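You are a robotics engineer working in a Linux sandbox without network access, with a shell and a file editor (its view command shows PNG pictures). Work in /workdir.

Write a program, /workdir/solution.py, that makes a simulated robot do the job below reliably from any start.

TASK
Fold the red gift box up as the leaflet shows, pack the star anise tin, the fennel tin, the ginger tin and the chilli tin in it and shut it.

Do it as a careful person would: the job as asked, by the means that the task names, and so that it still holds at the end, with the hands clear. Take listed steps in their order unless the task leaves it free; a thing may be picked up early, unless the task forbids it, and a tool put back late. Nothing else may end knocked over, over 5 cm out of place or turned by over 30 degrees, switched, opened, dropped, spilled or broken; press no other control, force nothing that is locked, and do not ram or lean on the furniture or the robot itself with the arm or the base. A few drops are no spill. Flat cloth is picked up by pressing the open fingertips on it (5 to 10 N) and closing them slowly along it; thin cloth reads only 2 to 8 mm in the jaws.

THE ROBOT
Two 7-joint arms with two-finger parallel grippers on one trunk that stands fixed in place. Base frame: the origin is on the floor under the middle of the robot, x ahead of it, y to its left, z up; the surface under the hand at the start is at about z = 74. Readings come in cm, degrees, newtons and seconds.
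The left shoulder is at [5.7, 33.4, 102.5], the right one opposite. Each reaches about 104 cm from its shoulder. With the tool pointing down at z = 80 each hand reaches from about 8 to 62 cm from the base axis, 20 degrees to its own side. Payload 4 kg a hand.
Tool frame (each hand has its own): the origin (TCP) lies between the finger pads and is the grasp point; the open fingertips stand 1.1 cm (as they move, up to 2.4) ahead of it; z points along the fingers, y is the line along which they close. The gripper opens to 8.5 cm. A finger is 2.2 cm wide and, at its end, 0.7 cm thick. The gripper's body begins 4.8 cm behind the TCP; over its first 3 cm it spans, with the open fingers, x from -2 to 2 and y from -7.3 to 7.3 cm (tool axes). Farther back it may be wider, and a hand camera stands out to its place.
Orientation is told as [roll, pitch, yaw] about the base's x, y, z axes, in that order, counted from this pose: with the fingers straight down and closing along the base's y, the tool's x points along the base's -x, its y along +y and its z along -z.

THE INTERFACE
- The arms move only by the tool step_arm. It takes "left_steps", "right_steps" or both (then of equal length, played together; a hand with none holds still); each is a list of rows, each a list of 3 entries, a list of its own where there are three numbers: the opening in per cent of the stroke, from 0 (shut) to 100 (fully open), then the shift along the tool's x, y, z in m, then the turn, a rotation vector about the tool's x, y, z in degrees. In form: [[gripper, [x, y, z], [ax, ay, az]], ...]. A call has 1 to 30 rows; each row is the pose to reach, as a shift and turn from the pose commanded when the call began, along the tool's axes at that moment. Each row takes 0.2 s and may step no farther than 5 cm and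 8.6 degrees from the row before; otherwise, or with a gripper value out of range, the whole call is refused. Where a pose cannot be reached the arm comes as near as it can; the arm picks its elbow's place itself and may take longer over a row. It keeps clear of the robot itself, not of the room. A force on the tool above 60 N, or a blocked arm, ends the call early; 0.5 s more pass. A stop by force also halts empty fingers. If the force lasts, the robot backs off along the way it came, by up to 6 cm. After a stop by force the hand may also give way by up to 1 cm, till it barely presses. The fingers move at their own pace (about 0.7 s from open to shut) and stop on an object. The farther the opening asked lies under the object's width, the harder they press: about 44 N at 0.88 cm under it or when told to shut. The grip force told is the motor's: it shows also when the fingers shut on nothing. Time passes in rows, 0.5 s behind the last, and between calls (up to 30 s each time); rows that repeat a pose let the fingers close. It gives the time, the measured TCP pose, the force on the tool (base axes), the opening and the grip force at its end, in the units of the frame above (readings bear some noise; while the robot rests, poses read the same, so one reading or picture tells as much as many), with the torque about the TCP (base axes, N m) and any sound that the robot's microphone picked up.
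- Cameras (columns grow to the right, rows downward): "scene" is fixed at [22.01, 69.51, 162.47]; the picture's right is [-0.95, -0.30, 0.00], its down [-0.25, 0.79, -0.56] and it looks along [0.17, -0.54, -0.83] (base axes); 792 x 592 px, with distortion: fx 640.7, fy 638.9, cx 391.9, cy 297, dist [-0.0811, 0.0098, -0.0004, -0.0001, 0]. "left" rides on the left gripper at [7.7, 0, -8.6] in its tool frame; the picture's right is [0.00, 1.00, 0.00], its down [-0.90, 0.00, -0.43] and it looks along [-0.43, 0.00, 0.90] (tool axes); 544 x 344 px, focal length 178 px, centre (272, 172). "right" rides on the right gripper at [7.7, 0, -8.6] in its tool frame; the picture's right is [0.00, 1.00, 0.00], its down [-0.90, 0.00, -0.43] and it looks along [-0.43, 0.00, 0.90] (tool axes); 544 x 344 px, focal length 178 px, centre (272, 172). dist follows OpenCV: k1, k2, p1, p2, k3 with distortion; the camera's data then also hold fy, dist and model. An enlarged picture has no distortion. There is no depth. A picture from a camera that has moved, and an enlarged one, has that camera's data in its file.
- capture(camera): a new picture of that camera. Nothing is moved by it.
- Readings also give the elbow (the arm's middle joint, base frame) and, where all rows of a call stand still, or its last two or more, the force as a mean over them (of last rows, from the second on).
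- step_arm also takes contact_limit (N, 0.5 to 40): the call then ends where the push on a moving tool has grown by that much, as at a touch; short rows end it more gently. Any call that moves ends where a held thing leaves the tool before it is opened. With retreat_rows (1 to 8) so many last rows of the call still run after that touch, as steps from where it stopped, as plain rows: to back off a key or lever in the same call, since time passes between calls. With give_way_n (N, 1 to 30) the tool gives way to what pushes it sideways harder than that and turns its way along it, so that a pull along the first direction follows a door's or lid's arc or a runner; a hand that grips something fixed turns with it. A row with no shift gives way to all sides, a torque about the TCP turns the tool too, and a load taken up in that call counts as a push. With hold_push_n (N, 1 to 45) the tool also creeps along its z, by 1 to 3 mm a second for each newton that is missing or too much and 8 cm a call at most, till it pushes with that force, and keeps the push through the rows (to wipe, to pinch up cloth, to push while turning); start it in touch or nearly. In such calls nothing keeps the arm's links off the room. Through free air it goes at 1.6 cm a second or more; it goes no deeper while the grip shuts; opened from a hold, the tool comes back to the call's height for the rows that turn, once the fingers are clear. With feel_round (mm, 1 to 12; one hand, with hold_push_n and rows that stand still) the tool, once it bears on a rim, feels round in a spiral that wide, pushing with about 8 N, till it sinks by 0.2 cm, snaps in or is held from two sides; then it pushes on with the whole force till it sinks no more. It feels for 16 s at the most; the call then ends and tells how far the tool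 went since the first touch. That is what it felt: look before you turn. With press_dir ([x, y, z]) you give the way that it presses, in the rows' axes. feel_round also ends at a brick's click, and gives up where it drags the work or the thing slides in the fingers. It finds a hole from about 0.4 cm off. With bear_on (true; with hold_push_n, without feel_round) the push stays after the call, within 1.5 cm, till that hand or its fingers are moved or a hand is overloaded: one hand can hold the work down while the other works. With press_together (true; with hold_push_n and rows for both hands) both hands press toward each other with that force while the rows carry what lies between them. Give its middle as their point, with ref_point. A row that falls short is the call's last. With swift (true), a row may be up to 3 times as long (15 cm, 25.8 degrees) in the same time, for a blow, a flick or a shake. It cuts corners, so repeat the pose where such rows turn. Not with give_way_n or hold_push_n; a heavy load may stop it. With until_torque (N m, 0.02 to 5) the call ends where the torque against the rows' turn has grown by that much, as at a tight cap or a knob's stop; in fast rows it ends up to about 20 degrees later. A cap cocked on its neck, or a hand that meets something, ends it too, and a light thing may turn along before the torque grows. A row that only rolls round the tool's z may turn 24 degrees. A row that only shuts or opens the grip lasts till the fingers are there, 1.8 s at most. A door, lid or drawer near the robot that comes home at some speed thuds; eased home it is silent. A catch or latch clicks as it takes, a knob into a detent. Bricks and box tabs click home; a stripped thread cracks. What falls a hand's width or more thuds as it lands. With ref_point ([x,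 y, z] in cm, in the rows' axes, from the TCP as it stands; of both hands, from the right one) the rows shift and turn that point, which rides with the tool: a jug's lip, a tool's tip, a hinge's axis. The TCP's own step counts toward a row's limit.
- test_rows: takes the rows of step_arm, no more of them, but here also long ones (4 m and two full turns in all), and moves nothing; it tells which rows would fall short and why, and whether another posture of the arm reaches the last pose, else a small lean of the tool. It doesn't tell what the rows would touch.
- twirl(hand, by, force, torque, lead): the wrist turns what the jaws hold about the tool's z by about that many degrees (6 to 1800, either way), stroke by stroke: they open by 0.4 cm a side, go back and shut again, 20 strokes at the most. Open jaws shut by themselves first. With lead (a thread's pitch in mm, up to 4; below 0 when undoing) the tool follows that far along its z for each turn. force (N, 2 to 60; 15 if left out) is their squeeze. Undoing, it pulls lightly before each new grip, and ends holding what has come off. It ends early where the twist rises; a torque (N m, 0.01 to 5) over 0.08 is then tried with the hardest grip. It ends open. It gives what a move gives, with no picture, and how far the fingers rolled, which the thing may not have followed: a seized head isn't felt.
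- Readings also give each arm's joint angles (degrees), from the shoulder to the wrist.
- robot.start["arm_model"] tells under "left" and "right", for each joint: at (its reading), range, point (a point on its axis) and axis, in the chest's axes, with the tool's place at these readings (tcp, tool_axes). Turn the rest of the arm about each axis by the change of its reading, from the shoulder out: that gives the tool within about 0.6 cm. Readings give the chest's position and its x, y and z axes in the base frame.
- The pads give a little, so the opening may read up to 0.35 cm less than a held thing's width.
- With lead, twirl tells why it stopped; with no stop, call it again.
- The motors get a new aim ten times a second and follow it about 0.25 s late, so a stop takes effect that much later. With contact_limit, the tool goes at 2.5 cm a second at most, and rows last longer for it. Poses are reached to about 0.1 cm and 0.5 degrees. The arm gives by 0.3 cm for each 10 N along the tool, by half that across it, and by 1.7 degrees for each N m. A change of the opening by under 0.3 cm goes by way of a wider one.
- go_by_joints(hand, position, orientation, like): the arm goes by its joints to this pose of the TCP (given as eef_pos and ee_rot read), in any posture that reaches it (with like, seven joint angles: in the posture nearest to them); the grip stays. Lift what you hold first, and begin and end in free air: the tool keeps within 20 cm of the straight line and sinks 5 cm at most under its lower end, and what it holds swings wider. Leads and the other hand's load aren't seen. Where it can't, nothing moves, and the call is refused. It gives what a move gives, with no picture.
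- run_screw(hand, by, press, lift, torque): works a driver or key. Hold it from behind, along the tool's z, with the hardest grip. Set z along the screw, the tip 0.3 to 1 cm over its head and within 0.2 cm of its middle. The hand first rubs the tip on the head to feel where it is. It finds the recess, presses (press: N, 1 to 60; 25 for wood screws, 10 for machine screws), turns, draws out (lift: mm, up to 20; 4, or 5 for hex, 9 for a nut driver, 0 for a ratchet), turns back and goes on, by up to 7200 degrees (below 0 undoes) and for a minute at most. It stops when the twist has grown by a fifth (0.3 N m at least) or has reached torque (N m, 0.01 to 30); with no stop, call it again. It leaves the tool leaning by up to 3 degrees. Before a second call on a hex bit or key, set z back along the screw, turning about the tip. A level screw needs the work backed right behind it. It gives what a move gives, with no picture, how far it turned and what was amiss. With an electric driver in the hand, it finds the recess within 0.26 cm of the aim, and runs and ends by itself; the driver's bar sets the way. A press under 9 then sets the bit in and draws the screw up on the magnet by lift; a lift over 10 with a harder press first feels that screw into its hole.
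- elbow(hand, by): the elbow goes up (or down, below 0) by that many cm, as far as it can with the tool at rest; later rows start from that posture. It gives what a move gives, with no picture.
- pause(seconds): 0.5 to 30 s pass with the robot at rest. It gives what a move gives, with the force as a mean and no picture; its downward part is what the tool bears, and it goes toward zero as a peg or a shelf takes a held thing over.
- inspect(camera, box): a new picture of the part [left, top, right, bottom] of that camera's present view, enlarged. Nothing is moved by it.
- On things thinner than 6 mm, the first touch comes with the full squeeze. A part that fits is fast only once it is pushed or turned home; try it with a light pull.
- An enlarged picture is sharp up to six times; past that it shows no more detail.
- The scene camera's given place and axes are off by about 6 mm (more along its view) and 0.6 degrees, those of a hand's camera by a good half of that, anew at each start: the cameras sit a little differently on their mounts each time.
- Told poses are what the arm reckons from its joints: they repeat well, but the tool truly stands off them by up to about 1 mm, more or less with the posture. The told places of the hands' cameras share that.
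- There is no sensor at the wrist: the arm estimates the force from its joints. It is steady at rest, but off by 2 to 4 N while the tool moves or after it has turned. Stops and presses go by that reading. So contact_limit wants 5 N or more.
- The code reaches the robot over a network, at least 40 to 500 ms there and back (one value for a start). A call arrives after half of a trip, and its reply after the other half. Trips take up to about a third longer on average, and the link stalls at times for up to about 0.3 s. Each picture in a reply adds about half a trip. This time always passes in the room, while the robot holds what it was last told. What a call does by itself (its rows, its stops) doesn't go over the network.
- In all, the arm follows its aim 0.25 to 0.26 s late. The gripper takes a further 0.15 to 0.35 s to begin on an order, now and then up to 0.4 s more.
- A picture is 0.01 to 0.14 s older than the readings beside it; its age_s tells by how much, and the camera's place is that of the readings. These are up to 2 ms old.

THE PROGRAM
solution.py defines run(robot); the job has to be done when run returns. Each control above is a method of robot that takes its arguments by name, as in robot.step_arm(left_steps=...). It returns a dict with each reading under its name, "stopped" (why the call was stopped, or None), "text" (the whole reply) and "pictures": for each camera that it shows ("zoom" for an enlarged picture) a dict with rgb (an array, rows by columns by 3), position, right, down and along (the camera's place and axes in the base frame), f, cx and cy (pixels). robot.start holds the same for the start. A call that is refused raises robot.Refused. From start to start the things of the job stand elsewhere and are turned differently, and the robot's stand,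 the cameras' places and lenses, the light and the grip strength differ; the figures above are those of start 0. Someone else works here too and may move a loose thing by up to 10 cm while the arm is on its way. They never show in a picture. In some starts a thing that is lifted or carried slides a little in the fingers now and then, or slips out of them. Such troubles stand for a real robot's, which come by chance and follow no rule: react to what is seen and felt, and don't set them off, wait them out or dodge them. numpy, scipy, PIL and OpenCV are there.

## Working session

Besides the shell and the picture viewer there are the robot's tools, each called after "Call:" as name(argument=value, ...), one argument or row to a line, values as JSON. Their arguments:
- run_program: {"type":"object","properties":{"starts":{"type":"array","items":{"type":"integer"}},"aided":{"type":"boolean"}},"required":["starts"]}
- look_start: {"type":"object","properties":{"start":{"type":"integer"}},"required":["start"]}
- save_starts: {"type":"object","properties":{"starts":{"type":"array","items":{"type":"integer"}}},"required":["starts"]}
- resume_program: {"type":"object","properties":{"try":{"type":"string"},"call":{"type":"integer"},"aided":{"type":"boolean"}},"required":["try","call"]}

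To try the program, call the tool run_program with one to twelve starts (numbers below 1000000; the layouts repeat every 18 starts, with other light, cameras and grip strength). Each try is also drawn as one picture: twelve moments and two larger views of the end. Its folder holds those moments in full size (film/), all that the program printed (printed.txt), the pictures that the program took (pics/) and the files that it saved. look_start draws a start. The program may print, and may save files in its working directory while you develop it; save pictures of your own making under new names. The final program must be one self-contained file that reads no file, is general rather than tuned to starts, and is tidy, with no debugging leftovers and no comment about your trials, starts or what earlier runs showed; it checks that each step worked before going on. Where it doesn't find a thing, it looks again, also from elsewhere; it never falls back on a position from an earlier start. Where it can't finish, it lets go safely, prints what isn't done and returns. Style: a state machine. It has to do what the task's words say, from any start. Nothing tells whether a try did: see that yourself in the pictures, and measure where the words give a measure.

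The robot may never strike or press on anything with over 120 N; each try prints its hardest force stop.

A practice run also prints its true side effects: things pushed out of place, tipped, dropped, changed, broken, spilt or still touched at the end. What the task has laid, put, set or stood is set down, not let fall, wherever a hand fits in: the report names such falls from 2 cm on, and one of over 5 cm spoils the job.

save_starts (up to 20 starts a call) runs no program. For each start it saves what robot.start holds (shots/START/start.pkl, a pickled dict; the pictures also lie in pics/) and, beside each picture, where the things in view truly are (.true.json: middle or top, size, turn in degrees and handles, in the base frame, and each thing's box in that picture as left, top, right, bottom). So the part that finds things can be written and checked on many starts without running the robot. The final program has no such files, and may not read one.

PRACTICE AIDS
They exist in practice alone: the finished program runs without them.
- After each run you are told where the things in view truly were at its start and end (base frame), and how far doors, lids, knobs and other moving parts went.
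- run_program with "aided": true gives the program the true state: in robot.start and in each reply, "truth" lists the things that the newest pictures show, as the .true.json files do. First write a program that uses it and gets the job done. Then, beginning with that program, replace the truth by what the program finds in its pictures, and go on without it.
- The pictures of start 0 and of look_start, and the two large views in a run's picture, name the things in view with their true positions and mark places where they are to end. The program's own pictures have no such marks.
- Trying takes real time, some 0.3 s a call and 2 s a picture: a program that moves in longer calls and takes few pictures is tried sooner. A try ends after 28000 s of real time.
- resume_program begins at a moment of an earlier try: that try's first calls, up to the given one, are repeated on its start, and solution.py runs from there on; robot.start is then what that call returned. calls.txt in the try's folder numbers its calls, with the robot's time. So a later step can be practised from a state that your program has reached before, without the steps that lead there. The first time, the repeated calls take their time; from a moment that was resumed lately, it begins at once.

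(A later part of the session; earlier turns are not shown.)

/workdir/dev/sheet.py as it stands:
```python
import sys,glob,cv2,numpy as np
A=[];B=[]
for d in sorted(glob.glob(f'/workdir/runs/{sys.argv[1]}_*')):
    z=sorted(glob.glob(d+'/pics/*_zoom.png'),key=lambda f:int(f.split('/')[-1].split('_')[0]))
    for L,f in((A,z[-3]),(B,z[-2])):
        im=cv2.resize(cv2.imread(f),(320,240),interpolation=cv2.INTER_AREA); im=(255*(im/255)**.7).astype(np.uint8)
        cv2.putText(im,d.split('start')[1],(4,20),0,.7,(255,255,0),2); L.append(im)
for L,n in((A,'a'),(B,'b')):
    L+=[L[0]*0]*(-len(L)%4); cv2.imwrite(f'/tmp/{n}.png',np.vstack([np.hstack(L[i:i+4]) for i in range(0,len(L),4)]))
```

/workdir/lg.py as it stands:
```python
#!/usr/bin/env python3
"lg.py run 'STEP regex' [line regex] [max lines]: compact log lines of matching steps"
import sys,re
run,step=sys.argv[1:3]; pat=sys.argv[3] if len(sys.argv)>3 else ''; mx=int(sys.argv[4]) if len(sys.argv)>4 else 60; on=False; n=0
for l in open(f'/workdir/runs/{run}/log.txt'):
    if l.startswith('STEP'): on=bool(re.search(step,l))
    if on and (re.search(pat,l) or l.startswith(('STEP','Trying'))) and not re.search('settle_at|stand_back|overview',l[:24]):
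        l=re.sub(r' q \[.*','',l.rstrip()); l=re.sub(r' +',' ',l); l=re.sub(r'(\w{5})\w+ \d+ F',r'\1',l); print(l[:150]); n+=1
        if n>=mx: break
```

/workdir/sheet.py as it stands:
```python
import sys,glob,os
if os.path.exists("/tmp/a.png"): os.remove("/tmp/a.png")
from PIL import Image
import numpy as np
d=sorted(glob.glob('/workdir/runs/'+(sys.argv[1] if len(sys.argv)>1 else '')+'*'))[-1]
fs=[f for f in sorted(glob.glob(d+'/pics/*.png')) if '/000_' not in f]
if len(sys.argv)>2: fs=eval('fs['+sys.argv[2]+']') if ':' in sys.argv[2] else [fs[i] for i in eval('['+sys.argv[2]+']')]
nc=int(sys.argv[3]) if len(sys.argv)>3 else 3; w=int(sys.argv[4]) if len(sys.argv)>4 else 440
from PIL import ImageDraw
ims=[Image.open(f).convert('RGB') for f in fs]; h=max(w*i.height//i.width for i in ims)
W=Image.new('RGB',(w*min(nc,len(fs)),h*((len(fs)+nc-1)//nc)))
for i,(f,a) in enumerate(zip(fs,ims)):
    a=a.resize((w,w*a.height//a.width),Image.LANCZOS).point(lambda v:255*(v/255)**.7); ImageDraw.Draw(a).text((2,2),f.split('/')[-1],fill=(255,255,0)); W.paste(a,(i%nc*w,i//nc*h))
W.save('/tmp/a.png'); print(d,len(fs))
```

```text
truly, at the start (base frame, cm): red gift box middle [39.1, 8.7, 74.1], turned -106.0 degrees; star anise tin middle [43.8, -35.4, 76.0], turned -126.0 degrees; red gift box inside top [39.5, 8.6, 74.3], turned -106.0 degrees; fennel tin middle [44.6, -27.6, 76.0], turned -101.0 degrees; ginger tin middle [36.0, -34.6, 76.0], turned -76.0 degrees; chilli tin middle [36.8, -26.8, 76.0], turned -51.0 degrees; red gift box back wall middle [48.0, 6.2, 74.1], turned to -0.0 degrees (shut 90.0, open 0.0); red gift box right back ear middle [44.3, -6.0, 74.1], turned to 0.0 degrees (shut 90.0, open 0.0); red gift box lid middle [56.7, 3.7, 74.1], turned to -0.0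 degrees (shut 90.0, open 0.0); red gift box right outer wall middle [35.4, -4.2, 74.1], turned to 0.0 degrees (shut 90.0, open 0.0); red gift box right lid wing middle [53.6, -7.3, 74.1], turned to 0.0 degrees (shut 90.0, open 0.0); red gift box left back ear middle [51.3, 18.5, 74.1], turned to 0.0 degrees (shut 90.0, open 0.0); red gift box right wall top middle [34.5, -7.4, 74.1], turned to 0.0 degrees (shut 90.0, open 0.0); red gift box front wall middle [30.3, 11.2, 74.1], turned to 0.0 degrees (shut 90.0, open 0.0); red gift box left lid wing middle [59.9, 14.7, 74.1], turned to 0.0 degrees (shut 90.0, open 0.0); red gift box left outer wall middle [42.8, 21.6, 74.1], turned to 0.0 degrees (shut 90.0, open 0.0)
truly, at the end (base frame, cm): red gift box middle [44.1, 16.3, 74.1], turned -90.0 degrees; red gift box right wall top middle [44.1, 6.2, 80.2], turned to 91.6 degrees (shut 90.0, open 0.0); red gift box left wall top middle [44.1, 26.3, 80.2], turned to 91.9 degrees (shut 90.0, open 0.0); red gift box right lid wing middle [44.0, 7.1, 77.9], turned to 89.9 degrees (shut 90.0, open 0.0); red gift box right front ear middle [40.5, 6.3, 77.2], turned to 89.5 degrees (shut 90.0, open 0.0); red gift box right outer wall middle [44.1, 5.9, 77.2], turned to 89.5 degrees (shut 90.0, open 0.0); red gift box right inner wall middle [44.1, 6.6, 77.2], turned to 87.7 degrees (shut 90.0, open 0.0); red gift box left lid wing middle [44.1, 25.4, 77.9], turned to 91.9 degrees (shut 90.0, open 0.0); red gift box left front ear middle [40.6, 26.3, 77.2], turned to 89.5 degrees (shut 90.0, open 0.0); red gift box left outer wall middle [44.1, 26.6, 77.2], turned to 89.6 degrees (shut 90.0, open 0.0); red gift box left inner wall middle [44.1, 25.9, 77.2], turned to 87.4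 degrees (shut 90.0, open 0.0); red gift box lid middle [44.1, 16.3, 80.1], turned to 89.7 degrees (shut 90.0, open 0.0); red gift box tuck flap middle [38.2, 16.3, 77.3], turned to 89.7 degrees (shut 90.0, open 0.0); red gift box front wall middle [37.8, 16.3, 77.2], turned to 87.1 degrees (shut 90.0, open 0.0); red gift box back wall middle [50.2, 16.3, 77.2], turned to 91.2 degrees (shut 90.0, open 0.0); spice tray middle [40.3, -31.1, 74.6], turned -96.0 degrees
truly, parts that move: red gift box back wall turns from 90 (shut) to 0 (open) degrees: -0 at the start, -0.1 to 91.2 on the way, 91.2 at the end; red gift box right back ear turns from 90 (shut) to 0 (open) degrees: 0 at the start, -5.2 to 155.2 on the way, 89.6 at the end; red gift box lid turns from 90 (shut) to 0 (open) degrees: -0 at the start, -41.7 to 89.7 on the way, 89.7 at the end; red gift box right outer wall turns from 90 (shut) to 0 (open) degrees: 0 at the start, -0.8 to 90.5 on the way, 89.5 at the end; red gift box right lid wing turns from 90 (shut) to 0 (open) degrees: 0 at the start, -0.5 to 165.4 on the way, 89.9 at the end; red gift box left back ear turns from 90 (shut) to 0 (open) degrees: 0 at the start, -24.4 to 156.7 on the way, 89.5 at the end; red gift box right wall top turns from 90 (shut) to 0 (open) degrees: 0 at the start, -0.8 to 98.3 on the way, 91.6 at the end; red gift box front wall turns from 90 (shut) to 0 (open) degrees: 0 at the start, 0 to 161.4 on the way, 87.1 at the end
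The box is folded, packed and shut.

start 320: the program ran to its end; ended at 1366 s after 450 calls; force stops 0; side effects: none; picture: runs/076_start320/film.png
truly, at the start (base frame, cm): red gift box middle [34.9, 22.2, 74.1], turned -102.0 degrees; star anise tin middle [44.7, -19.0, 76.0], turned -94.0 degrees; red gift box inside top [35.3, 22.2, 74.3], turned -102.0 degrees; fennel tin middle [41.3, -12.1, 76.0], turned -69.0 degrees; ginger tin middle [37.7, -22.5, 76.0], turned -44.0 degrees; chilli tin middle [34.3, -15.5, 76.0], turned -19.0 degrees; red gift box lid middle [52.7, 18.5, 74.1], turned to -0.0 degrees (shut 90.0, open 0.0); red gift box back wall middle [43.9, 20.4, 74.1], turned to -0.0 degrees (shut 90.0, open 0.0); red gift box tuck flap middle [61.2, 16.7, 74.1], turned to -0.0 degrees (shut 90.0, open 0.0); red gift box right lid wing middle [50.5, 7.3, 74.1], turned to 0.0 degrees (shut 90.0, open 0.0); red gift box left lid wing middle [55.2, 29.7, 74.1], turned to 0.0 degrees (shut 90.0, open 0.0); red gift box right back ear middle [41.1, 7.9, 74.1], turned to 0.0 degrees (shut 90.0, open 0.0); red gift box left back ear middle [46.4, 32.8, 74.1], turned to 0.0 degrees (shut 90.0, open 0.0); red gift box right outer wall middle [32.1, 9.1, 74.1], turned to 0.0 degrees (shut 90.0, open 0.0); leaflet middle [80.8, 15.0, 87.3], turned -95.0 degrees; red gift box left outer wall middle [37.6, 35.4, 74.1], turned to 0.0 degrees (shut 90.0, open 0.0)
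truly, at the end (base frame, cm): red gift box middle [44.2, 16.1, 74.1], turned -91.0 degrees; red gift box right wall top middle [44.0, 6.1, 80.2], turned to 90.9 degrees (shut 90.0, open 0.0); red gift box left wall top middle [44.3, 26.1, 80.2], turned to 92.2 degrees (shut 90.0, open 0.0); red gift box right front ear middle [40.5, 6.2, 77.2], turned to 89.5 degrees (shut 90.0, open 0.0); red gift box right outer wall middle [44.0, 5.8, 77.2], turned to 89.5 degrees (shut 90.0, open 0.0); red gift box right lid wing middle [44.0, 7.0, 77.8], turned to 91.4 degrees (shut 90.0, open 0.0); red gift box left front ear middle [40.8, 26.2, 77.2], turned to 89.5 degrees (shut 90.0, open 0.0); red gift box left lid wing middle [44.3, 25.3, 77.8], turned to 91.3 degrees (shut 90.0, open 0.0); red gift box left outer wall middle [44.3, 26.5, 77.2], turned to 89.6 degrees (shut 90.0, open 0.0); red gift box left inner wall middle [44.3, 25.8, 77.2], turned to 87.1 degrees (shut 90.0, open 0.0); red gift box lid middle [44.2, 16.1, 80.0], turned to 90.9 degrees (shut 90.0, open 0.0); spice tray middle [39.5, -17.3, 74.6], turned -64.0 degrees; red gift box front wall middle [37.9, 16.2, 77.2], turned to 87.5 degrees (shut 90.0, open 0.0); red gift box tuck flap middle [38.3, 16.2, 77.1], turned to 88.6 degrees (shut 90.0, open 0.0); red gift box back wall middle [50.2, 16.0, 77.2], turned to 91.2 degrees (shut 90.0, open 0.0)
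truly, parts that move: red gift box lid turns from 90 (shut) to 0 (open) degrees: -0 at the start, -40.3 to 90.9 on the way, 90.9 at the end; red gift box back wall turns from 90 (shut) to 0 (open) degrees: -0 at the start, -0.1 to 91.2 on the way, 91.2 at the end; red gift box tuck flap turns from 90 (shut) to 0 (open) degrees: -0 at the start, -0 to 109.6 on the way, 88.6 at the end; red gift box right lid wing turns from 90 (shut) to 0 (open) degrees: 0 at the start, -0.4 to 163.4 on the way, 91.4 at the end; red gift box left lid wing turns from 90 (shut) to 0 (open) degrees: 0 at the start, 0 to 163.6 on the way, 91.3 at the end; red gift box right back ear turns from 90 (shut) to 0 (open) degrees: 0 at the start, -4.3 to 157.9 on the way, 89.6 at the end; red gift box left back ear turns from 90 (shut) to 0 (open) degrees: 0 at the start, -25.2 to 154.7 on the way, 89.5 at the end; red gift box right outer wall turns from 90 (shut) to 0 (open) degrees: 0 at the start, 0 to 90.5 on the way, 89.5 at the end
The box is folded, packed and shut.

start 321: the program ran to its end; ended at 1214 s after 448 calls; force stops 0; side effects: none; picture: runs/076_start321/film.png
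truly, at the start (base frame, cm): red gift box middle [44.1, 18.1, 74.1], turned -76.0 degrees; star anise tin middle [44.7, -22.9, 76.0], turned -9.0 degrees; red gift box inside top [44.5, 18.2, 74.3], turned -76.0 degrees; fennel tin middle [37.4, -25.7, 76.0], turned 16.0 degrees; ginger tin middle [47.5, -30.2, 76.0], turned 41.0 degrees; chilli tin middle [40.2, -33.0, 76.0], turned 66.0 degrees; spice tray middle [42.4, -28.0, 74.6], turned 21.0 degrees; red t-shirt middle [73.8, -38.2, 78.8], its own corners (two of the hem, then the upper outer ends) [[83.2, -37.4, 74.7], [72.8, -40.1, 74.6], [81.9, -25.3, 75.6], [80.7, -44.2, 74.5]], the middle of its top edge [62.8, -35.0, 74.9], 12% lying open; red gift box right outer wall middle [47.4, 5.1, 74.1], turned to 0.0 degrees (shut 90.0, open 0.0); red gift box right wall top middle [48.3, 1.8, 74.1], turned to 0.0 degrees (shut 90.0, open 0.0); red gift box right front ear middle [38.5, 3.5, 74.1], turned to -0.0 degrees (shut 90.0, open 0.0); red gift box right inner wall middle [49.1, -1.4, 74.1], turned to 0.0 degrees (shut 90.0, open 0.0); red gift box right back ear middle [56.0, 8.0, 74.1], turned to 0.0 degrees (shut 90.0, open 0.0); red gift box front wall middle [35.2, 15.8, 74.1], turned to 0.0 degrees (shut 90.0, open 0.0); red gift box back wall middle [53.0, 20.4, 74.1], turned to -0.0 degrees (shut 90.0, open 0.0); red gift box right lid wing middle [64.7, 11.5, 74.1], turned to 0.0 degrees (shut 90.0, open 0.0)
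truly, at the end (base frame, cm): red gift box middle [44.0, 16.3, 74.1], turned -90.0 degrees; red gift box right wall top middle [43.9, 6.3, 80.3], turned to 90.0 degrees (shut 90.0, open 0.0); red gift box left wall top middle [44.0, 26.3, 80.2], turned to 91.6 degrees (shut 90.0, open 0.0); red gift box right front ear middle [40.3, 6.3, 77.2], turned to 89.5 degrees (shut 90.0, open 0.0); red gift box right lid wing middle [43.9, 7.1, 77.8], turned to 89.2 degrees (shut 90.0, open 0.0); red gift box right outer wall middle [43.9, 5.9, 77.2], turned to 89.5 degrees (shut 90.0, open 0.0); red gift box left front ear middle [40.5, 26.3, 77.2], turned to 89.5 degrees (shut 90.0, open 0.0); red gift box left lid wing middle [44.0, 25.5, 77.8], turned to 89.6 degrees (shut 90.0, open 0.0); red gift box left outer wall middle [44.0, 26.6, 77.2], turned to 89.6 degrees (shut 90.0, open 0.0); red gift box left inner wall middle [44.0, 25.9, 77.2], turned to 87.7 degrees (shut 90.0, open 0.0); red gift box lid middle [44.0, 16.3, 80.0], turned to 91.0 degrees (shut 90.0, open 0.0); red gift box front wall middle [37.6, 16.3, 77.2], turned to 86.8 degrees (shut 90.0, open 0.0); red gift box tuck flap middle [38.1, 16.3, 77.1], turned to 88.5 degrees (shut 90.0, open 0.0); red gift box back wall middle [50.0, 16.2, 77.2], turned to 91.2 degrees (shut 90.0, open 0.0); spice tray middle [42.4, -28.0, 74.6], turned 21.0 degrees
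truly, parts that move: red gift box right outer wall turns from 90 (shut) to 0 (open) degrees: 0 at the start, -0.2 to 90.5 on the way, 89.5 at the end; red gift box right wall top turns from 90 (shut) to 0 (open) degrees: 0 at the start, -0.8 to 98.1 on the way, 90 at the end; red gift box right front ear turns from 90 (shut) to 0 (open) degrees: -0 at the start, -74.3 to 153.9 on the way, 89.5 at the end; red gift box right inner wall turns from 90 (shut) to 0 (open) degrees: 0 at the start, 0 to 111.9 on the way, 89.4 at the end; red gift box right back ear turns from 90 (shut) to 0 (open) degrees: 0 at the start, -5.2 to 155.6 on the way, 89.6 at the end; red gift box front wall turns from 90 (shut) to 0 (open) degrees: 0 at the start, 0 to 161.2 on the way, 86.8 at the end; red gift box back wall turns from 90 (shut) to 0 (open) degrees: -0 at the start, -0.1 to 91.2 on the way, 91.2 at the end; red gift box right lid wing turns from 90 (shut) to 0 (open) degrees: 0 at the start, -0.3 to 163.4 on the way, 89.2 at the end
The box is folded, packed and shut.

start 323: the program ran to its end; ended at 1219 s after 445 calls; force stops 0; side effects: none; picture: runs/076_start323/film.png
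truly, at the start (base frame, cm): red gift box middle [37.4, 14.2, 74.1], turned -114.0 degrees; star anise tin middle [39.3, -26.7, 76.0], turned 7.0 degrees; red gift box inside top [37.7, 14.1, 74.3], turned -114.0 degrees; fennel tin middle [33.0, -31.4, 76.0], turned 32.0 degrees; ginger tin middle [43.9, -32.9, 76.0], turned 57.0 degrees; chilli tin middle [37.7, -37.6, 76.0], turned 82.0 degrees; red gift box right back ear middle [40.6, -1.1, 74.1], turned to 0.0 degrees (shut 90.0, open 0.0); red gift box right outer wall middle [32.0, 2.0, 74.1], turned to 0.0 degrees (shut 90.0, open 0.0); red t-shirt middle [68.8, -38.2, 78.8], its own corners (two of the hem, then the upper outer ends) [[78.2, -37.4, 74.7], [67.8, -40.1, 74.6], [76.9, -25.3, 75.6], [75.7, -44.2, 74.5]], the middle of its top edge [57.8, -35.0, 74.9], 12% lying open; red gift box right wall top middle [30.6, -1.1, 74.1], turned to 0.0 degrees (shut 90.0, open 0.0); red gift box back wall middle [45.8, 10.5, 74.1], turned to -0.0 degrees (shut 90.0, open 0.0); red gift box right inner wall middle [29.3, -4.2, 74.1], turned to 0.0 degrees (shut 90.0, open 0.0); red gift box right front ear middle [24.0, 6.2, 74.1], turned to -0.0 degrees (shut 90.0, open 0.0); red gift box right lid wing middle [49.6, -3.6, 74.1], turned to 0.0 degrees (shut 90.0, open 0.0); red gift box front wall middle [29.0, 17.9, 74.1], turned to 0.0 degrees (shut 90.0, open 0.0); red gift box lid middle [54.1, 6.9, 74.1], turned to 0.0 degrees (shut 90.0, open 0.0)
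truly, at the end (base frame, cm): red gift box middle [44.0, 16.0, 74.1], turned -90.0 degrees; red gift box right wall top middle [44.0, 6.0, 80.2], turned to 90.4 degrees (shut 90.0, open 0.0); red gift box left wall top middle [44.0, 26.0, 80.2], turned to 92.1 degrees (shut 90.0, open 0.0); red gift box right front ear middle [40.4, 6.0, 77.2], turned to 89.5 degrees (shut 90.0, open 0.0); red gift box right lid wing middle [44.0, 6.8, 77.8], turned to 89.5 degrees (shut 90.0, open 0.0); red gift box right outer wall middle [44.0, 5.7, 77.2], turned to 89.5 degrees (shut 90.0, open 0.0); red gift box right inner wall middle [44.0, 6.4, 77.2], turned to 88.9 degrees (shut 90.0, open 0.0); red gift box left lid wing middle [44.0, 25.2, 77.8], turned to 89.6 degrees (shut 90.0, open 0.0); red gift box left front ear middle [40.5, 26.0, 77.2], turned to 89.5 degrees (shut 90.0, open 0.0); red gift box left outer wall middle [44.0, 26.4, 77.2], turned to 89.6 degrees (shut 90.0, open 0.0); red gift box left inner wall middle [44.0, 25.7, 77.2], turned to 87.2 degrees (shut 90.0, open 0.0); red gift box lid middle [44.1, 16.0, 80.0], turned to 90.9 degrees (shut 90.0, open 0.0); red gift box front wall middle [37.7, 16.0, 77.2], turned to 87.0 degrees (shut 90.0, open 0.0); red gift box tuck flap middle [38.1, 16.0, 77.1], turned to 88.6 degrees (shut 90.0, open 0.0); red gift box back wall middle [50.1, 16.0, 77.2], turned to 91.3 degrees (shut 90.0, open 0.0); spice tray middle [38.5, -32.1, 74.6], turned 37.0 degrees
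truly, parts that move: red gift box right back ear turns from 90 (shut) to 0 (open) degrees: 0 at the start, -5.1 to 155.5 on the way, 89.6 at the end; red gift box right outer wall turns from 90 (shut) to 0 (open) degrees: 0 at the start, -0.6 to 90.5 on the way, 89.5 at the end; red gift box right wall top turns from 90 (shut) to 0 (open) degrees: 0 at the start, -0.9 to 98.2 on the way, 90.4 at the end; red gift box back wall turns from 90 (shut) to 0 (open) degrees: -0 at the start, -0.1 to 91.3 on the way, 91.3 at the end; red gift box right inner wall turns from 90 (shut) to 0 (open) degrees: 0 at the start, 0 to 110.8 on the way, 88.9 at the end; red gift box right front ear turns from 90 (shut) to 0 (open) degrees: -0 at the start, -74.8 to 153 on the way, 89.5 at the end; red gift box right lid wing turns from 90 (shut) to 0 (open) degrees: 0 at the start, -0.9 to 163.2 on the way, 89.5 at the end; red gift box front wall turns from 90 (shut) to 0 (open) degrees: 0 at the start, 0 to 161.4 on the way, 87 at the end
The box is folded, packed and shut.
```

```bash
cd /workdir && python3 dev/sheet.py 076 && for d in runs/076_*; do echo -n "$d: "; cat $d/printed.txt | tr '\n' '|'; echo; done
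```

```text
runs/076_start306: The box is folded, packed and shut.|
runs/076_start307: The box is folded, packed and shut.|
runs/076_start308: The box is folded, packed and shut.|
runs/076_start309: The box is folded, packed and shut.|
runs/076_start310: The box is folded, packed and shut.|
runs/076_start311: The box is folded, packed and shut.|
runs/076_start312: The box is folded, packed and shut.|
runs/076_start314: The box is folded, packed and shut.|
runs/076_start319: The box is folded, packed and shut.|
runs/076_start320: The box is folded, packed and shut.|
runs/076_start321: The box is folded, packed and shut.|
runs/076_start323: The box is folded, packed and shut.|
```

View /tmp/a.png

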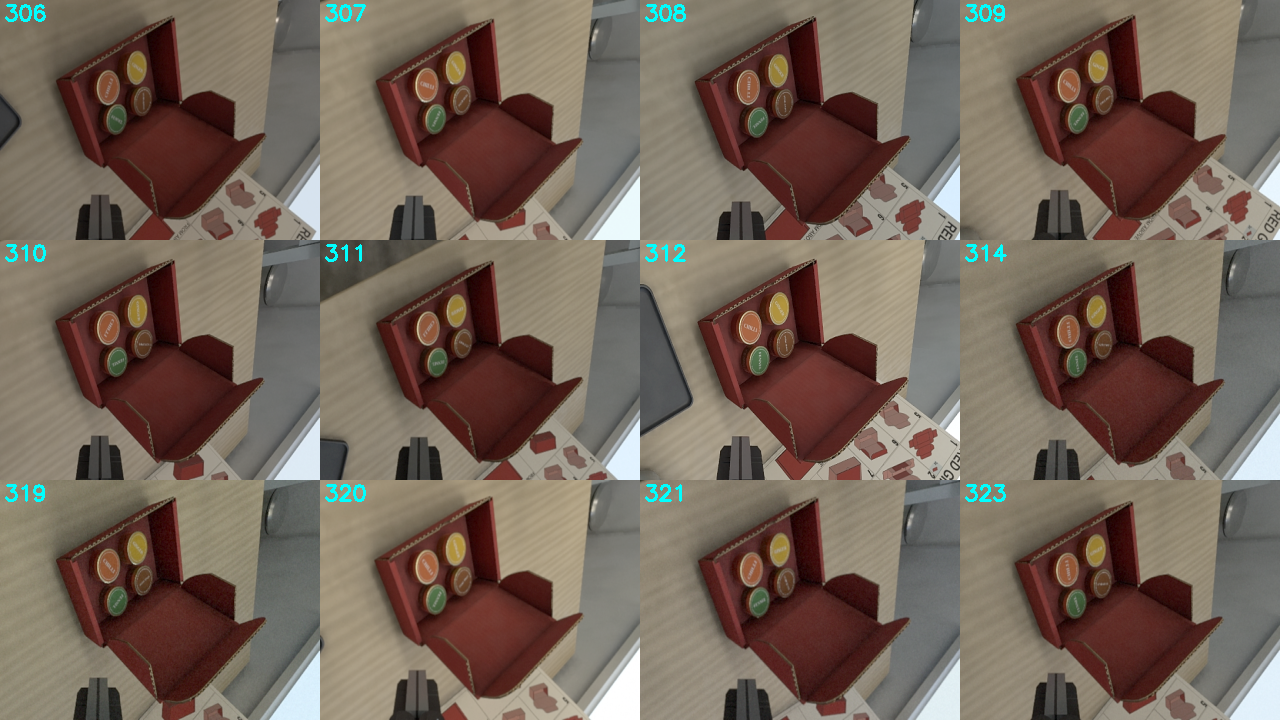

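View /tmp/b.png

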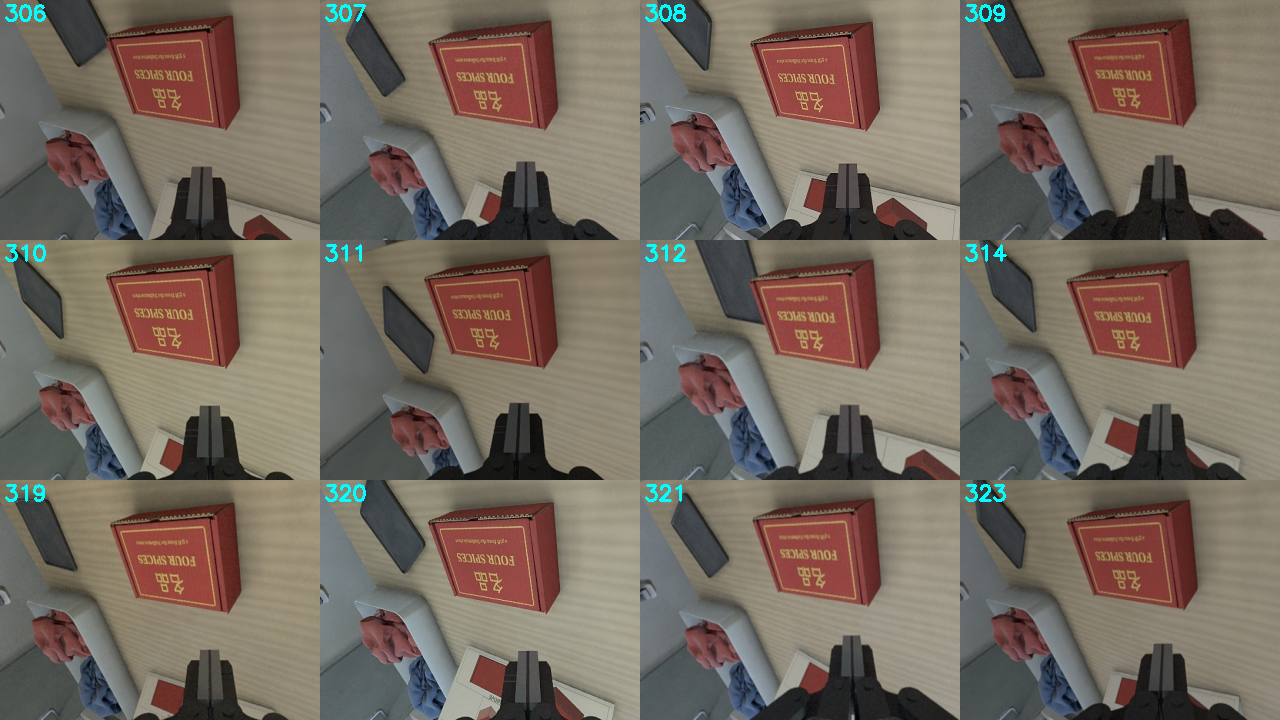

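```bash
cd /workdir && awk '/def side_finger/,/def fold_wing|def crease_wing|def fold_tuck/' src/5_steps.py | head -150
```

```text
    def side_finger(self, side, contact, lean, roll=0, opening=0.0, thickness=0.75):
        """Fingers that lean outward and touch a point with their innermost corner."""
        out = SIGN[side] * U
        corner = swing(HALF_FINGER, opening / 2 + thickness, roll)
        return self.box.pose(contact + swing(out, -UP, lean) * corner,
                             leaning(out, lean, swing(-U, -V, roll)), opening)

    def fold_side_wall(self, side):
        """Raise the outer wall, roll the inner wall over the ears and click its tabs home."""
        box, hands, helper = self.box, self.hands, OTHER[side]
        out, line = SIGN[side] * U, -0.8 * V
        inner = Flap(line + out * 16.76 + UP * CARD / 2, out, UP)
        holder = box.pose(-3 * out + (0, -0.6, 0.6), leaning(-out, 33, out))
        self.approach((helper, holder.backed(6)), (side, over_edge(box, inner, 6.24, -U)))
        self.expected = {**dict.fromkeys(side_hinges(side), 90), "front": 88, "back": 88}
        self.hold(helper, holder, 35)
        if box[side + " outer"] < 5 and box[side + " top"] + box[side + " inner"] < 10:
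            self.meet_edge(side, inner, 6.24, -U, 0.7)
            hands.move(side, *edge_lift(box, inner, 6.24, 0.75, -U, [1, 2, *span(4, 50, 4)]), rest=1)
            hands.move(side, *edge_lift(box, inner, 6.24, -2.3, -U, [48]), step=0.6)
        self.raise_outer_wall(side, line)

        # The first wall only passes over the ears if the back wall is held upright meanwhile.
        if not self.locked:
            def pinch(angle, opening=0.0):
                ear = min(box[helper + " back ear"], 80)
                return ear_pinch(box, helper, angle, ear, (3.6, 2.8, 76, -1), opening)

            hands.move(helper, holder.backed(9))
            self.travel(helper, pinch(box["back"], 3.0).backed(7))
            hands.move(helper, pinch(box["back"], 3.0), step=1.5)
            self.pinch(helper, "the far back ear")
            hands.move(helper, *map(pinch, span(box["back"], 91, 4)), rest=1)
        self.roll_inner_wall(side, line)
        self.seat_tabs(side, line)
        if not self.locked:
            hands.grip(helper, 3.0)
        self.locked.add(side)
        self.box = box.but(self.expected)
        hands.move(helper, hands.aim[helper].backed(10))

    def raise_outer_wall(self, side, line):
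        """Slip under the lifted edge, raise the whole side and bend its upper half inward."""
        out = SIGN[side] * U
        outer = Flap(line + out * SIDE_HINGE + UP * CARD / 2, out, UP)
        top = Flap(outer.point(90, WALL, 0), out, UP)
        path = [self.side_finger(side, line + out * (SIDE_END + beyond) + UP * height, 10)
                for beyond, height in ((1.5, 4), (0.6, 0.45), (-0.25, 0.45))]
        for angle in (*range(3, 13), *span(13, 90, 5)):
            radius = np.interp(angle, (3, 7, 13), (12.4, 11.6, 8.8))
            lean = np.interp(angle, (3, 7, 13, 45, 90), (10, 32, 50, 50, 35))
            path.append(self.side_finger(side, outer.point(angle, radius), lean))
        for angle in span(90, 150, 4):
            contact = top.point(angle, np.interp(angle, (125, 150), (2, 2.8)),
                                np.interp(angle, (90, 120, 150), (-0.15, 0.6, 0)))
            path.append(self.side_finger(side, contact, np.interp(angle, (90, 150), (35, 5))))
        self.hands.move(side, *path, step=1, rest=1)

    def roll_inner_wall(self, side, line):
        """Push the inner wall over the ears, straddle the ridge and squeeze the wall together."""
        box, hands, out = self.box, self.hands, SIGN[side] * U
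        ridge = Flap(line + out * EAR_HINGE + UP * 6.3, out, UP)

        def over(angle, radius, lean, opening=0.0, roll=90):
            contact = ridge.point(angle, radius, -np.interp(angle, (90, 180, 270), (0.47, 0.62, 0.5)))
            return self.side_finger(side, contact, lean, roll, opening,
                                    np.interp(angle, (160, 200), (0.75, 0)))

        def squeeze(angle):
            radius = np.interp(angle, (205, 250), (4.3, 5.2))
            opening = np.interp(angle, (185, 215), (1.25, 0.65)) + swing(radius, 0.55, angle - 180)
            return over(angle, radius, np.interp(angle, (200, 250), (12, -3)), opening)

        hands.move(side, *(over(150, 2.8, 5, roll=roll) for roll in span(0, 90, 7.5)), rest=1)
        hands.move(side, *(over(*key) for key in np.linspace((150, 2.8, 5), (180, 2, -4), 7)),
                   *(over(angle, 2, -4) for angle in span(184, 200, 4)), rest=1)
        hands.move(side, *(over(*key) for key in np.linspace((200, 2, -4, 0), (180, 3.15, -8, 2.8), 8)),
                   *(over(*key) for key in np.linspace((180, 3.3, -8, 3.15), (180, 4.3, -8, 5.6), 8)),
                   rest=2)
        hands.move(side, over(185, 4.3, 12, 5.6), turning=3)
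        hands.move(side, *map(squeeze, span(185, 225, 3.7)), rest=2)
        hands.move(side, *map(squeeze, span(225, 252, 2.5)), rest=2)

    def seat_tabs(self, side, line):
        """Rock the squeezed wall till its tabs click into their slots, and press it down."""
        box, hands, out = self.box, self.hands, SIGN[side] * U
        above = box.pose(line + out * 9.95 + UP * 6.8, tool_axes(-UP, -V))
        for again in range(3):
            if again:
                hands.grip(side, 4.2)
                hands.move(side, above.shifted(-UP * 5.4).opened(4.2), step=1.5)
            opening = 0.0
            hands.grip(side, opening)
            for lean, height in ((5, 1.25), (-3, 1.1)) * 5:
                require(hands.width(side) > 0.7, "the inner wall got away from the fingers")
                if hands.clicks >= 2:
                    break
                if hands.squeeze(side) > 26:
                    opening = 0.58      # under a hard squeeze the layers cannot slide
                u = SIDE_HINGE + CARD / 2 - hands.width(side) / 2 + max(0, -lean) * 0.065
                hands.move(side, box.pose(line + out * u + UP * height, leaning(out, lean, -V), opening),
                           turning=2, rest=2)
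            hands.grip(side, 4.2)
            hands.move(side, hands.aim[side].shifted(UP * 7))
            hands.grip(side, 0.0)
            hands.move(side, above)
            hands.press(side, 25, shifts=np.outer(np.sin(np.arange(1, 17) * np.pi / 4), box.axes @ out * 0.35))
            hands.move(side, above.shifted(UP * 5))
            if hands.clicks >= 2:
                break
        require(hands.clicks, "the tabs did not click")
        hands.clicks = 0

    def base_holder(self, hand):
        out = SIGN[hand] * U
        return self.box.pose(np.array([0, -2.3, CARD]), leaning(out - 0.2 * V, 15, out / 2 - V if hand == "left" else -V))

    def fold_wing(self, side):
```

```bash
cd /workdir && head -5 runs/076_start308/calls.txt | cut -c1-250; grep -n -i -E 'click' runs/076_start308/calls.txt | cut -c1-200 | head; grep -n 'hold_push' runs/076_start308/calls.txt | cut -c1-140 | sed -n 20,70p
```

```text
1 6.7 s step_arm
2 12.7 s step_arm
3 15.5 s go_by_joints
4 15.8 s capture
5 21.6 s step_arm
```

```bash
cd /workdir && awk '{t=$2; printf "%s:%s(%.1f) ", $1, substr($4,1,1), t-p; p=t}' runs/076_start308/calls.txt | tr ' ' '\n' | sed -n 185,300p | tr '\n' ' '; echo; ./lg.py 064_start38 'SIDE_WALL' 'seat|press|grip|roll' 60
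```

```text
185:i(0.4) 186:s(6.8) 187:s(3.7) 188:c(0.3) 189:c(0.4) 190:s(2.1) 191:s(1.8) 192:s(2.9) 193:s(7.7) 194:s(1.2) 195:s(4.6) 196:s(1.4) 197:s(3.7) 198:s(4.3) 199:g(2.3) 200:i(0.2) 201:i(0.5) 202:s(9.8) 203:s(2.3) 204:s(3.6) 205:c(0.3) 206:c(0.4) 207:s(1.6) 208:s(1.7) 209:s(1.4) 210:s(2.8) 211:s(4.0) 212:s(2.0) 213:s(7.0) 214:s(5.6) 215:s(1.4) 216:s(7.0) 217:s(3.1) 218:s(2.3) 219:s(1.6) 220:s(2.7) 221:s(3.8) 222:s(3.6) 223:s(4.4) 224:s(2.2) 225:s(4.2) 226:s(4.2) 227:s(1.4) 228:s(2.0) 229:s(2.0) 230:s(1.9) 231:s(2.0) 232:s(2.4) 233:s(1.2) 234:s(2.1) 235:s(1.2) 236:s(5.0) 237:s(1.1) 238:s(1.6) 239:s(1.4) 240:s(4.6) 241:s(3.7) 242:g(2.4) 243:i(0.2) 244:i(0.4) 245:s(7.0) 246:s(4.0) 247:c(0.3) 248:c(0.4) 249:s(1.6) 250:s(1.8) 251:s(2.2) 252:s(2.7) 253:s(4.0) 254:s(2.0) 255:s(6.9) 256:s(5.6) 257:s(3.8) 258:s(3.6) 259:s(4.4) 260:s(2.1) 261:s(4.1) 262:s(3.6) 263:s(1.9) 264:s(2.2) 265:s(2.2) 266:s(2.2) 267:s(2.2) 268:s(2.4) 269:s(1.2) 270:s(1.6) 271:s(1.1) 272:s(5.0) 273:s(1.2) 274:s(1.5) 275:s(4.4) 276:s(3.6) 277:g(2.5) 278:i(0.2) 279:i(0.4) 280:s(6.4) 281:s(4.3) 282:c(0.3) 283:c(0.4) 284:s(2.2) 285:s(1.8) 286:s(6.1) 287:s(1.6) 288:s(1.2) 289:s(3.7) 290:s(4.6) 291:i(0.3) 292:i(0.4) 293:s(4.8) 294:s(6.8) 295:s(3.2) 296:c(0.3) 297:c(0.4) 298:s(1.8) 299:s(1.8) 300:s(6.8) 
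STEP SIDE_WALL right call 191 t 530.2
 . 198 s l press 458 F [-3 3 34] w 0.0 15.2 F=89 B=63 lfe=84 lbe=84 rfe=81 x=43.5 y=28.0 yaw=-90.6 
 . 211 s r roll_ [-1 0 1] w 0.0 18.4 lfe=84 lbe=83 rfe=90 rbe=90 ro=90 rt=26 ri=25 x=42.9 y=28.5 yaw=-94.0 
 . 212 s r roll_ [ 0 -1 5] w 0.0 15.2 lfe=84 lbe=83 rfe=90 rbe=90 ro=90 rt=62 ri=33 x=42.9 y=28.5 yaw=-94.0 
 . 213 s r roll_ [1 1 1] w 5.64 0.0 lfe=84 lbe=83 rfe=90 rbe=90 ro=90 rt=58 ri=29 x=42.9 y=28.5 yaw=-94.0 
 . 214 s r roll_ [1 2 1] w 5.68 0.4 lfe=84 lbe=83 rfe=90 rbe=90 ro=90 rt=62 ri=31 x=42.9 y=28.5 yaw=-94.0 
 . 215 s r roll_ [0 1 2] w 4.4 0.6 lfe=84 lbe=83 rfe=90 rbe=90 ro=90 rt=98 ri=35 x=42.9 y=28.5 yaw=-94.0 
 . 216 s r roll_ [1 5 4] w 2.8 1.7 lfe=84 lbe=82 rfe=90 rbe=90 ro=90 rt=98 ri=62 x=43.0 y=28.3 yaw=-93.4 
 . 217 s r seat_ [ 1 -3 8] w 1.04 23.9 lfe=84 lbe=83 rfe=90 rbe=90 ro=90 rt=69 ri=111 x=43.1 y=28.7 yaw=-92.9 
 . 218 s r seat_ [2 7 7] w 1.16 24.9 lfe=84 lbe=82 rfe=90 rbe=90 ro=90 rt=69 ri=111 x=43.0 y=28.3 yaw=-92.9 
 . 219 s r seat_ [ 0 2 10] w 1.0 24.6 lfe=84 lbe=82 rfe=90 rbe=90 ro=90 rt=77 ri=104 x=43.1 y=28.3 yaw=-92.9 
 . 220 s r seat_ [2 6 7] w 1.12 24.6 lfe=84 lbe=81 rfe=90 rbe=90 ro=90 rt=76 ri=104 x=43.1 y=28.2 yaw=-92.9 
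 . 221 s r seat_ [2 2 9] w 1.0 24.3 lfe=84 lbe=81 rfe=90 rbe=90 ro=90 rt=81 ri=100 x=43.1 y=28.2 yaw=-92.9 
 ! 221 seat_tabs heard: click, click
 . 222 s r seat_ [0 2 0] w 4.24 0.0 lfe=84 lbe=82 rfe=90 rbe=90 ro=90 rt=81 ri=99 x=43.1 y=28.3 yaw=-92.9 
 . 223 s r seat_ [0 1 0] w 4.24 0.0 lfe=84 lbe=82 rfe=90 rbe=90 ro=90 rt=81 ri=99 x=43.1 y=28.3 yaw=-92.9 
 . 224 s r seat_ [ 0 1 -1] w 0.0 20.1 lfe=84 lbe=82 rfe=90 rbe=90 ro=90 rt=81 ri=99 x=43.1 y=28.3 yaw=-92.9 
 . 225 s r seat_ [0 2 0] w 0.0 20.8 lfe=84 lbe=82 rfe=90 rbe=90 ro=90 rt=81 ri=99 x=43.2 y=28.3 yaw=-92.9 
 . 226 s r press 458 F [-3 -3 24] w 0.0 15.0 lfe=84 lbe=82 rfe=91 rbe=91 ro=90 rt=92 ri=87 x=43.2 y=28.4 yaw=-92.3 
 . 227 s r seat_ [0 2 0] w 0.0 20.1 lfe=84 lbe=82 rfe=90 ro=90 rt=92 ri=87 x=43.2 y=28.3 yaw=-92.5 
STEP SIDE_WALL left call 235 t 641.9
 . 241 s r press 458 F [-5 -7 31] w 0.0 14.8 F=86 B=90 x=43.2 y=28.4 yaw=-92.5 
 . 248 s l roll_ [1 2 4] w 0.0 20.4 F=86 lfe=90 lo=90 lt=28 li=29 x=43.3 y=28.5 yaw=-92.3 
 . 249 s l roll_ [2 1 6] w 0.0 20.4 F=86 lfe=90 lo=90 lt=67 li=34 x=43.3 y=28.5 yaw=-92.3 
 . 250 s l roll_ [1 0 1] w 5.6 0.3 F=86 lfe=90 lo=90 lt=61 li=28 x=43.3 y=28.5 yaw=-92.3 
 . 251 s l roll_ [0 0 2] w 5.6 0.5 lfe=90 lbe=90 lo=89 lt=65 li=30 x=43.3 y=28.5 yaw=-92.3 
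 . 252 s l roll_ [ 0 -2 2] w 4.4 1.4 lfe=89 lbe=89 lo=88 lt=98 li=33 x=43.3 y=28.6 yaw=-92.3 
 . 253 s l roll_ [ 0 -1 2] w 4.32 0.4 lfe=90 lbe=90 lo=89 lt=98 li=52 x=43.3 y=28.6 yaw=-92.3 
 ! 253 roll_inner_wall stopped in row 14 (left hand): the held thing left the tool; the commanded pose is now the measured one
 . 254 s l seat_ [-1 6 4] w 2.04 24.7 lfe=91 lbe=91 lo=90 lt=79 li=88 x=43.4 y=28.6 yaw=-92.3 
 . 255 s l seat_ [-4 6 15] w 1.08 23.4 lfe=90 lbe=90 lo=90 lt=70 li=110 x=43.4 y=28.6 yaw=-92.3 
 . 256 s l seat_ [-3 -2 17] w 1.0 24.8 lfe=90 lbe=90 lo=90 lt=78 li=102 x=43.4 y=28.6 yaw=-92.3 
 . 257 s l seat_ [-1 -4 15] w 1.12 24.5 lfe=90 lbe=90 lo=90 lt=79 li=102 x=43.4 y=28.6 yaw=-92.3 
 . 258 s l seat_ [-3 2 13] w 1.0 24.4 lfe=90 lbe=90 lo=90 lt=81 li=99 x=43.4 y=28.6 yaw=-92.3 
 ! 258 seat_tabs heard: click, click
 . 259 s l seat_ [0 0 0] w 4.24 0.1 lfe=90 lbe=90 lo=90 lt=81 li=98 x=43.4 y=28.6 yaw=-92.3 
 . 260 s l seat_ [1 0 0] w 4.24 0.1 F=86 lfe=90 lo=90 lt=81 li=98 x=43.4 y=28.6 yaw=-92.3 
 . 261 s l seat_ [1 0 0] w 0.0 19.4 F=86 lfe=90 lo=90 lt=81 li=98 x=43.4 y=28.6 yaw=-92.3 
 . 262 s l seat_ [ 1 -1 0] w 0.0 19.4 F=86 lfe=90 lo=90 lt=81 li=98 x=43.4 y=28.6 yaw=-92.3 
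 . 263 s l press 458 F [-4 -1 24] w 0.0 15.5 lfe=90 lbe=90 lo=90 lt=94 li=85 x=43.4 y=28.6 yaw=-92.3 
 . 264 s l seat_ [ 1 -1 0] w 0.0 19.9 F=86 B=89 lo=90 lt=94 x=43.4 y=28.6 yaw=-92.3 
```

```bash
cd /workdir && for d in runs/06[0-8]_* runs/070_*; do [ -f $d/log.txt ] && echo -n "$(basename $d | sed 's/_start/:/') $(grep -h '^END' $d/log.txt $d/printed.txt | head -1 | grep -o -E '\b(rt|lt)=[-0-9]+' | tr '\n' ' ')| "; done; echo; sed -n '/    def press/,/    def [a-z_]*(self/p' src/2_hands.py
```

```text
060:0 | 060:10 | 060:12 | 060:13 | 060:14 | 060:15 | 060:16 | 060:17 | 060:3 | 060:4 | 060:7 | 060:8 | 061:17 | 062:18 | 062:19 | 062:21 | 062:22 | 062:24 | 062:26 | 062:29 | 062:30 | 062:31 | 062:32 | 062:33 | 062:34 | 063:24 | 063:31 | 063:34 | 064:36 | 064:37 | 064:38 | 064:40 | 064:41 | 064:42 | 064:43 | 064:45 | 064:46 | 064:48 | 064:52 | 064:53 | 065:37 | 066:37 | 068:111 | 068:116 | 070:203 | 070:204 | 
    def press(self, hand, force, keep=False, shifts=()):
        """Press straight down, also during some shifts; with keep, till the hand is moved again."""
        pose = self.aim[hand]
        self.send(hand, [pose] * 5 + [pose.shifted(shift) for shift in shifts],
                  hold_push_n=force, bear_on=keep, press_dir=(-UP @ pose.axes).tolist())
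        self.resync(hand)
        require(not self.reading["stopped"], self.reading["stopped"])

    def touch(self, hand, pose, force):
```

```bash
cd /workdir && for d in runs/06[0-8]_* runs/070_*; do [ -f $d/log.txt ] && { r=$(basename $d); echo "$r $(./lg.py $r 'SIDE_WALL right' ' r press| r seat' 90 | tail -3 | sed -E 's/ (lfe|lbe|ro|F|B)=[0-9]+//g; s/ w 0.0 [0-9.]+//; s/^ . [0-9]+ s r (seat_|press 458 F)//' | sed -n '1,2p' | tr '\n' '>')"; } ; done | grep rt= | cut -c1-170
```

```text
060_start10  [1 0 1] rfe=90 rbe=90 rt=80 ri=99 x=43.5 y=28.2 yaw=-91.1 > . 223 s r press 455 F [-2 -6 23] rfe=90 rbe=90 rt=94 ri=86 x=43.5 y=28.2 yaw=-91.1 >
060_start17  [2 0 1] rfe=90 rbe=90 rt=80 ri=100 x=43.1 y=28.1 yaw=-92.3 > . 222 s r press 455 F [-1 -3 24] rfe=90 rbe=90 rt=93 ri=88 x=43.2 y=28.2 yaw=-92.3 >
060_start4  [0 0 0] rfe=90 rbe=90 rt=81 ri=99 x=43.1 y=28.4 yaw=-93.4 > . 260 s r press 455 F [-5 -6 24] rfe=91 rbe=91 rt=90 ri=89 x=43.1 y=28.5 yaw=-93.4 >
060_start7  [2 0 0] rfe=90 rbe=90 rt=80 ri=99 x=43.3 y=28.2 yaw=-91.7 > . 219 s r press 455 F [-3 -4 23] rfe=90 rbe=90 rt=93 ri=87 x=43.4 y=28.3 yaw=-91.7 >
062_start18  [-1 0 0] rfe=90 rbe=90 rt=81 ri=99 x=43.5 y=28.1 yaw=-90.5 > . 225 s r press 454 F [-4 -5 24] rfe=90 rbe=90 rt=94 ri=86 x=43.6 y=28.3 yaw=-90.0 >
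062_start21  [ 1 -2 1] rfe=90 rbe=90 rt=80 ri=99 x=43.3 y=28.3 yaw=-92.5 > . 227 s r press 454 F [-3 -6 24] rfe=91 rbe=91 rt=91 ri=89 x=43.3 y=28.4 yaw=-92.3 >
062_start22  [0 0 2] rfe=90 rbe=90 rt=80 ri=99 x=43.4 y=28.3 yaw=-92.9 > . 225 s r press 454 F [-4 -7 25] rfe=91 rbe=91 rt=91 ri=88 x=43.4 y=28.3 yaw=-92.9 >
062_start26  [-2 0 2] rfe=90 rbe=90 rt=80 ri=99 x=43.2 y=28.3 yaw=-92.5 > . 227 s r press 454 F [-3 -6 25] rfe=90 rbe=90 rt=89 ri=91 x=43.2 y=28.5 yaw=-92.3 >
062_start29  [-1 0 1] rfe=90 rbe=90 rt=81 ri=99 x=43.3 y=28.5 yaw=-92.3 > . 225 s r press 454 F [-6 -6 24] rfe=91 rbe=91 rt=86 ri=93 x=43.3 y=28.5 yaw=-92.3 >
062_start30  [1 1 1] rfe=90 rbe=90 rt=80 ri=99 x=43.3 y=28.3 yaw=-91.5 > . 225 s r press 454 F [-3 -4 24] rfe=90 rbe=90 rt=92 ri=89 x=43.3 y=28.4 yaw=-91.1 >
062_start31  [-3 -1 3] rfe=90 rbe=90 rt=80 ri=99 x=43.5 y=28.4 yaw=-91.7 > . 241 s r press 454 F [-4 -5 24] rfe=90 rbe=90 rt=92 ri=88 x=43.5 y=28.4 yaw=-91.7 >
062_start32  [-1 -1 0] rfe=90 rbe=90 rt=80 ri=99 x=43.4 y=28.2 yaw=-91.1 > . 224 s r press 454 F [-3 -5 24] rfe=90 rbe=90 rt=92 ri=88 x=43.4 y=28.3 yaw=-91.1 >
062_start33  [-2 1 -2] rfe=90 rbe=90 rt=81 ri=99 x=43.1 y=28.2 yaw=-91.7 > . 223 s r press 454 F [-6 -4 23] rfe=91 rbe=91 rt=93 ri=86 x=43.1 y=28.4 yaw=-91.7 >
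062_start34  [0 2 1] rfe=90 rbe=90 rt=80 ri=99 x=43.5 y=28.3 yaw=-92.9 > . 266 s r press 454 F [-4 -5 23] rfe=90 rbe=90 rt=90 ri=90 x=43.5 y=28.3 yaw=-92.9 >
064_start36  [-2 1 0] rfe=90 rbe=90 rt=80 ri=100 x=43.1 y=28.2 yaw=-92.5 > [-6 -5 25] rfe=90 rbe=90 rt=92 ri=88 x=43.2 y=28.4 yaw=-92.3 >
064_start37  [ 0 0 -1] rfe=90 rbe=90 rt=80 ri=99 x=43.1 y=28.4 yaw=-92.3 > [-4 -5 25] rfe=90 rbe=90 rt=91 ri=89 x=43.1 y=28.4 yaw=-92.3 >
064_start38  [0 2 0] rfe=90 rbe=90 rt=81 ri=99 x=43.2 y=28.3 yaw=-92.9 > [-3 -3 24] rfe=91 rbe=91 rt=92 ri=87 x=43.2 y=28.4 yaw=-92.3 >
064_start40  [-1 0 0] rfe=90 rbe=90 rt=80 ri=99 x=43.3 y=28.3 yaw=-92.9 > [-4 -7 23] rfe=90 rbe=90 rt=92 ri=88 x=43.4 y=28.3 yaw=-92.5 >
064_start41  [ 0 -2 -1] rfe=90 rbe=90 rt=80 ri=99 x=43.1 y=28.2 yaw=-90.6 > [-3 -7 23] rfe=90 rbe=90 rt=94 ri=86 x=43.1 y=28.3 yaw=-90.6 >
064_start42  [1 1 0] rfe=90 rbe=90 rt=80 ri=99 x=43.7 y=30.3 yaw=-92.3 > [-2 -3 22] rfe=90 rbe=90 rt=94 ri=86 x=43.6 y=30.3 yaw=-92.3 >
064_start43  [-2 -1 0] rfe=90 rbe=90 rt=80 ri=99 x=43.4 y=28.2 yaw=-92.9 > [-6 -5 24] rfe=90 rbe=90 rt=92 ri=88 x=43.4 y=28.3 yaw=-92.9 >
064_start45  [ 0 -1 1] rfe=90 rbe=90 rt=81 ri=99 x=43.3 y=28.2 yaw=-92.3 > [-4 -7 24] rfe=90 rbe=90 rt=92 ri=88 x=43.3 y=28.2 yaw=-92.3 >
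064_start46  [-1 -2 -1] rfe=90 rbe=90 rt=80 ri=100 x=43.1 y=28.3 yaw=-92.3 > [-5 -7 24] rfe=91 rbe=91 rt=92 ri=87 x=43.1 y=28.4 yaw=-91.7 >
064_start48  [0 2 0] rfe=90 rbe=90 rt=80 ri=99 x=43.1 y=28.4 yaw=-92.3 > [-3 -4 24] rfe=90 rbe=90 rt=90 ri=90 x=43.2 y=28.6 yaw=-92.3 >
064_start52  [-1 1 1] rfe=90 rbe=90 rt=80 ri=99 x=43.3 y=28.4 yaw=-91.7 > [-5 -4 25] rfe=91 rbe=91 rt=93 ri=87 x=43.3 y=28.4 yaw=-91.1 >
064_start53  [0 0 0] rfe=90 rbe=90 rt=80 ri=100 x=43.6 y=28.2 yaw=-93.5 > [-3 -4 23] rfe=90 rbe=90 rt=90 ri=90 x=43.5 y=28.2 yaw=-93.5 >
070_start203  [ 0 1 -1] rfe=90 rbe=90 rt=81 ri=99 x=43.0 y=28.3 yaw=-92.9 > [-4 -5 23] rfe=90 rbe=90 rt=93 ri=87 x=43.1 y=28.4 yaw=-92.3 >
070_start204  [1 0 0] rfe=90 rbe=90 rt=80 ri=99 x=43.9 y=30.4 yaw=-93.4 > [-4 -6 25] rfe=90 rbe=90 rt=91 ri=89 x=44.0 y=30.4 yaw=-93.4 >
```

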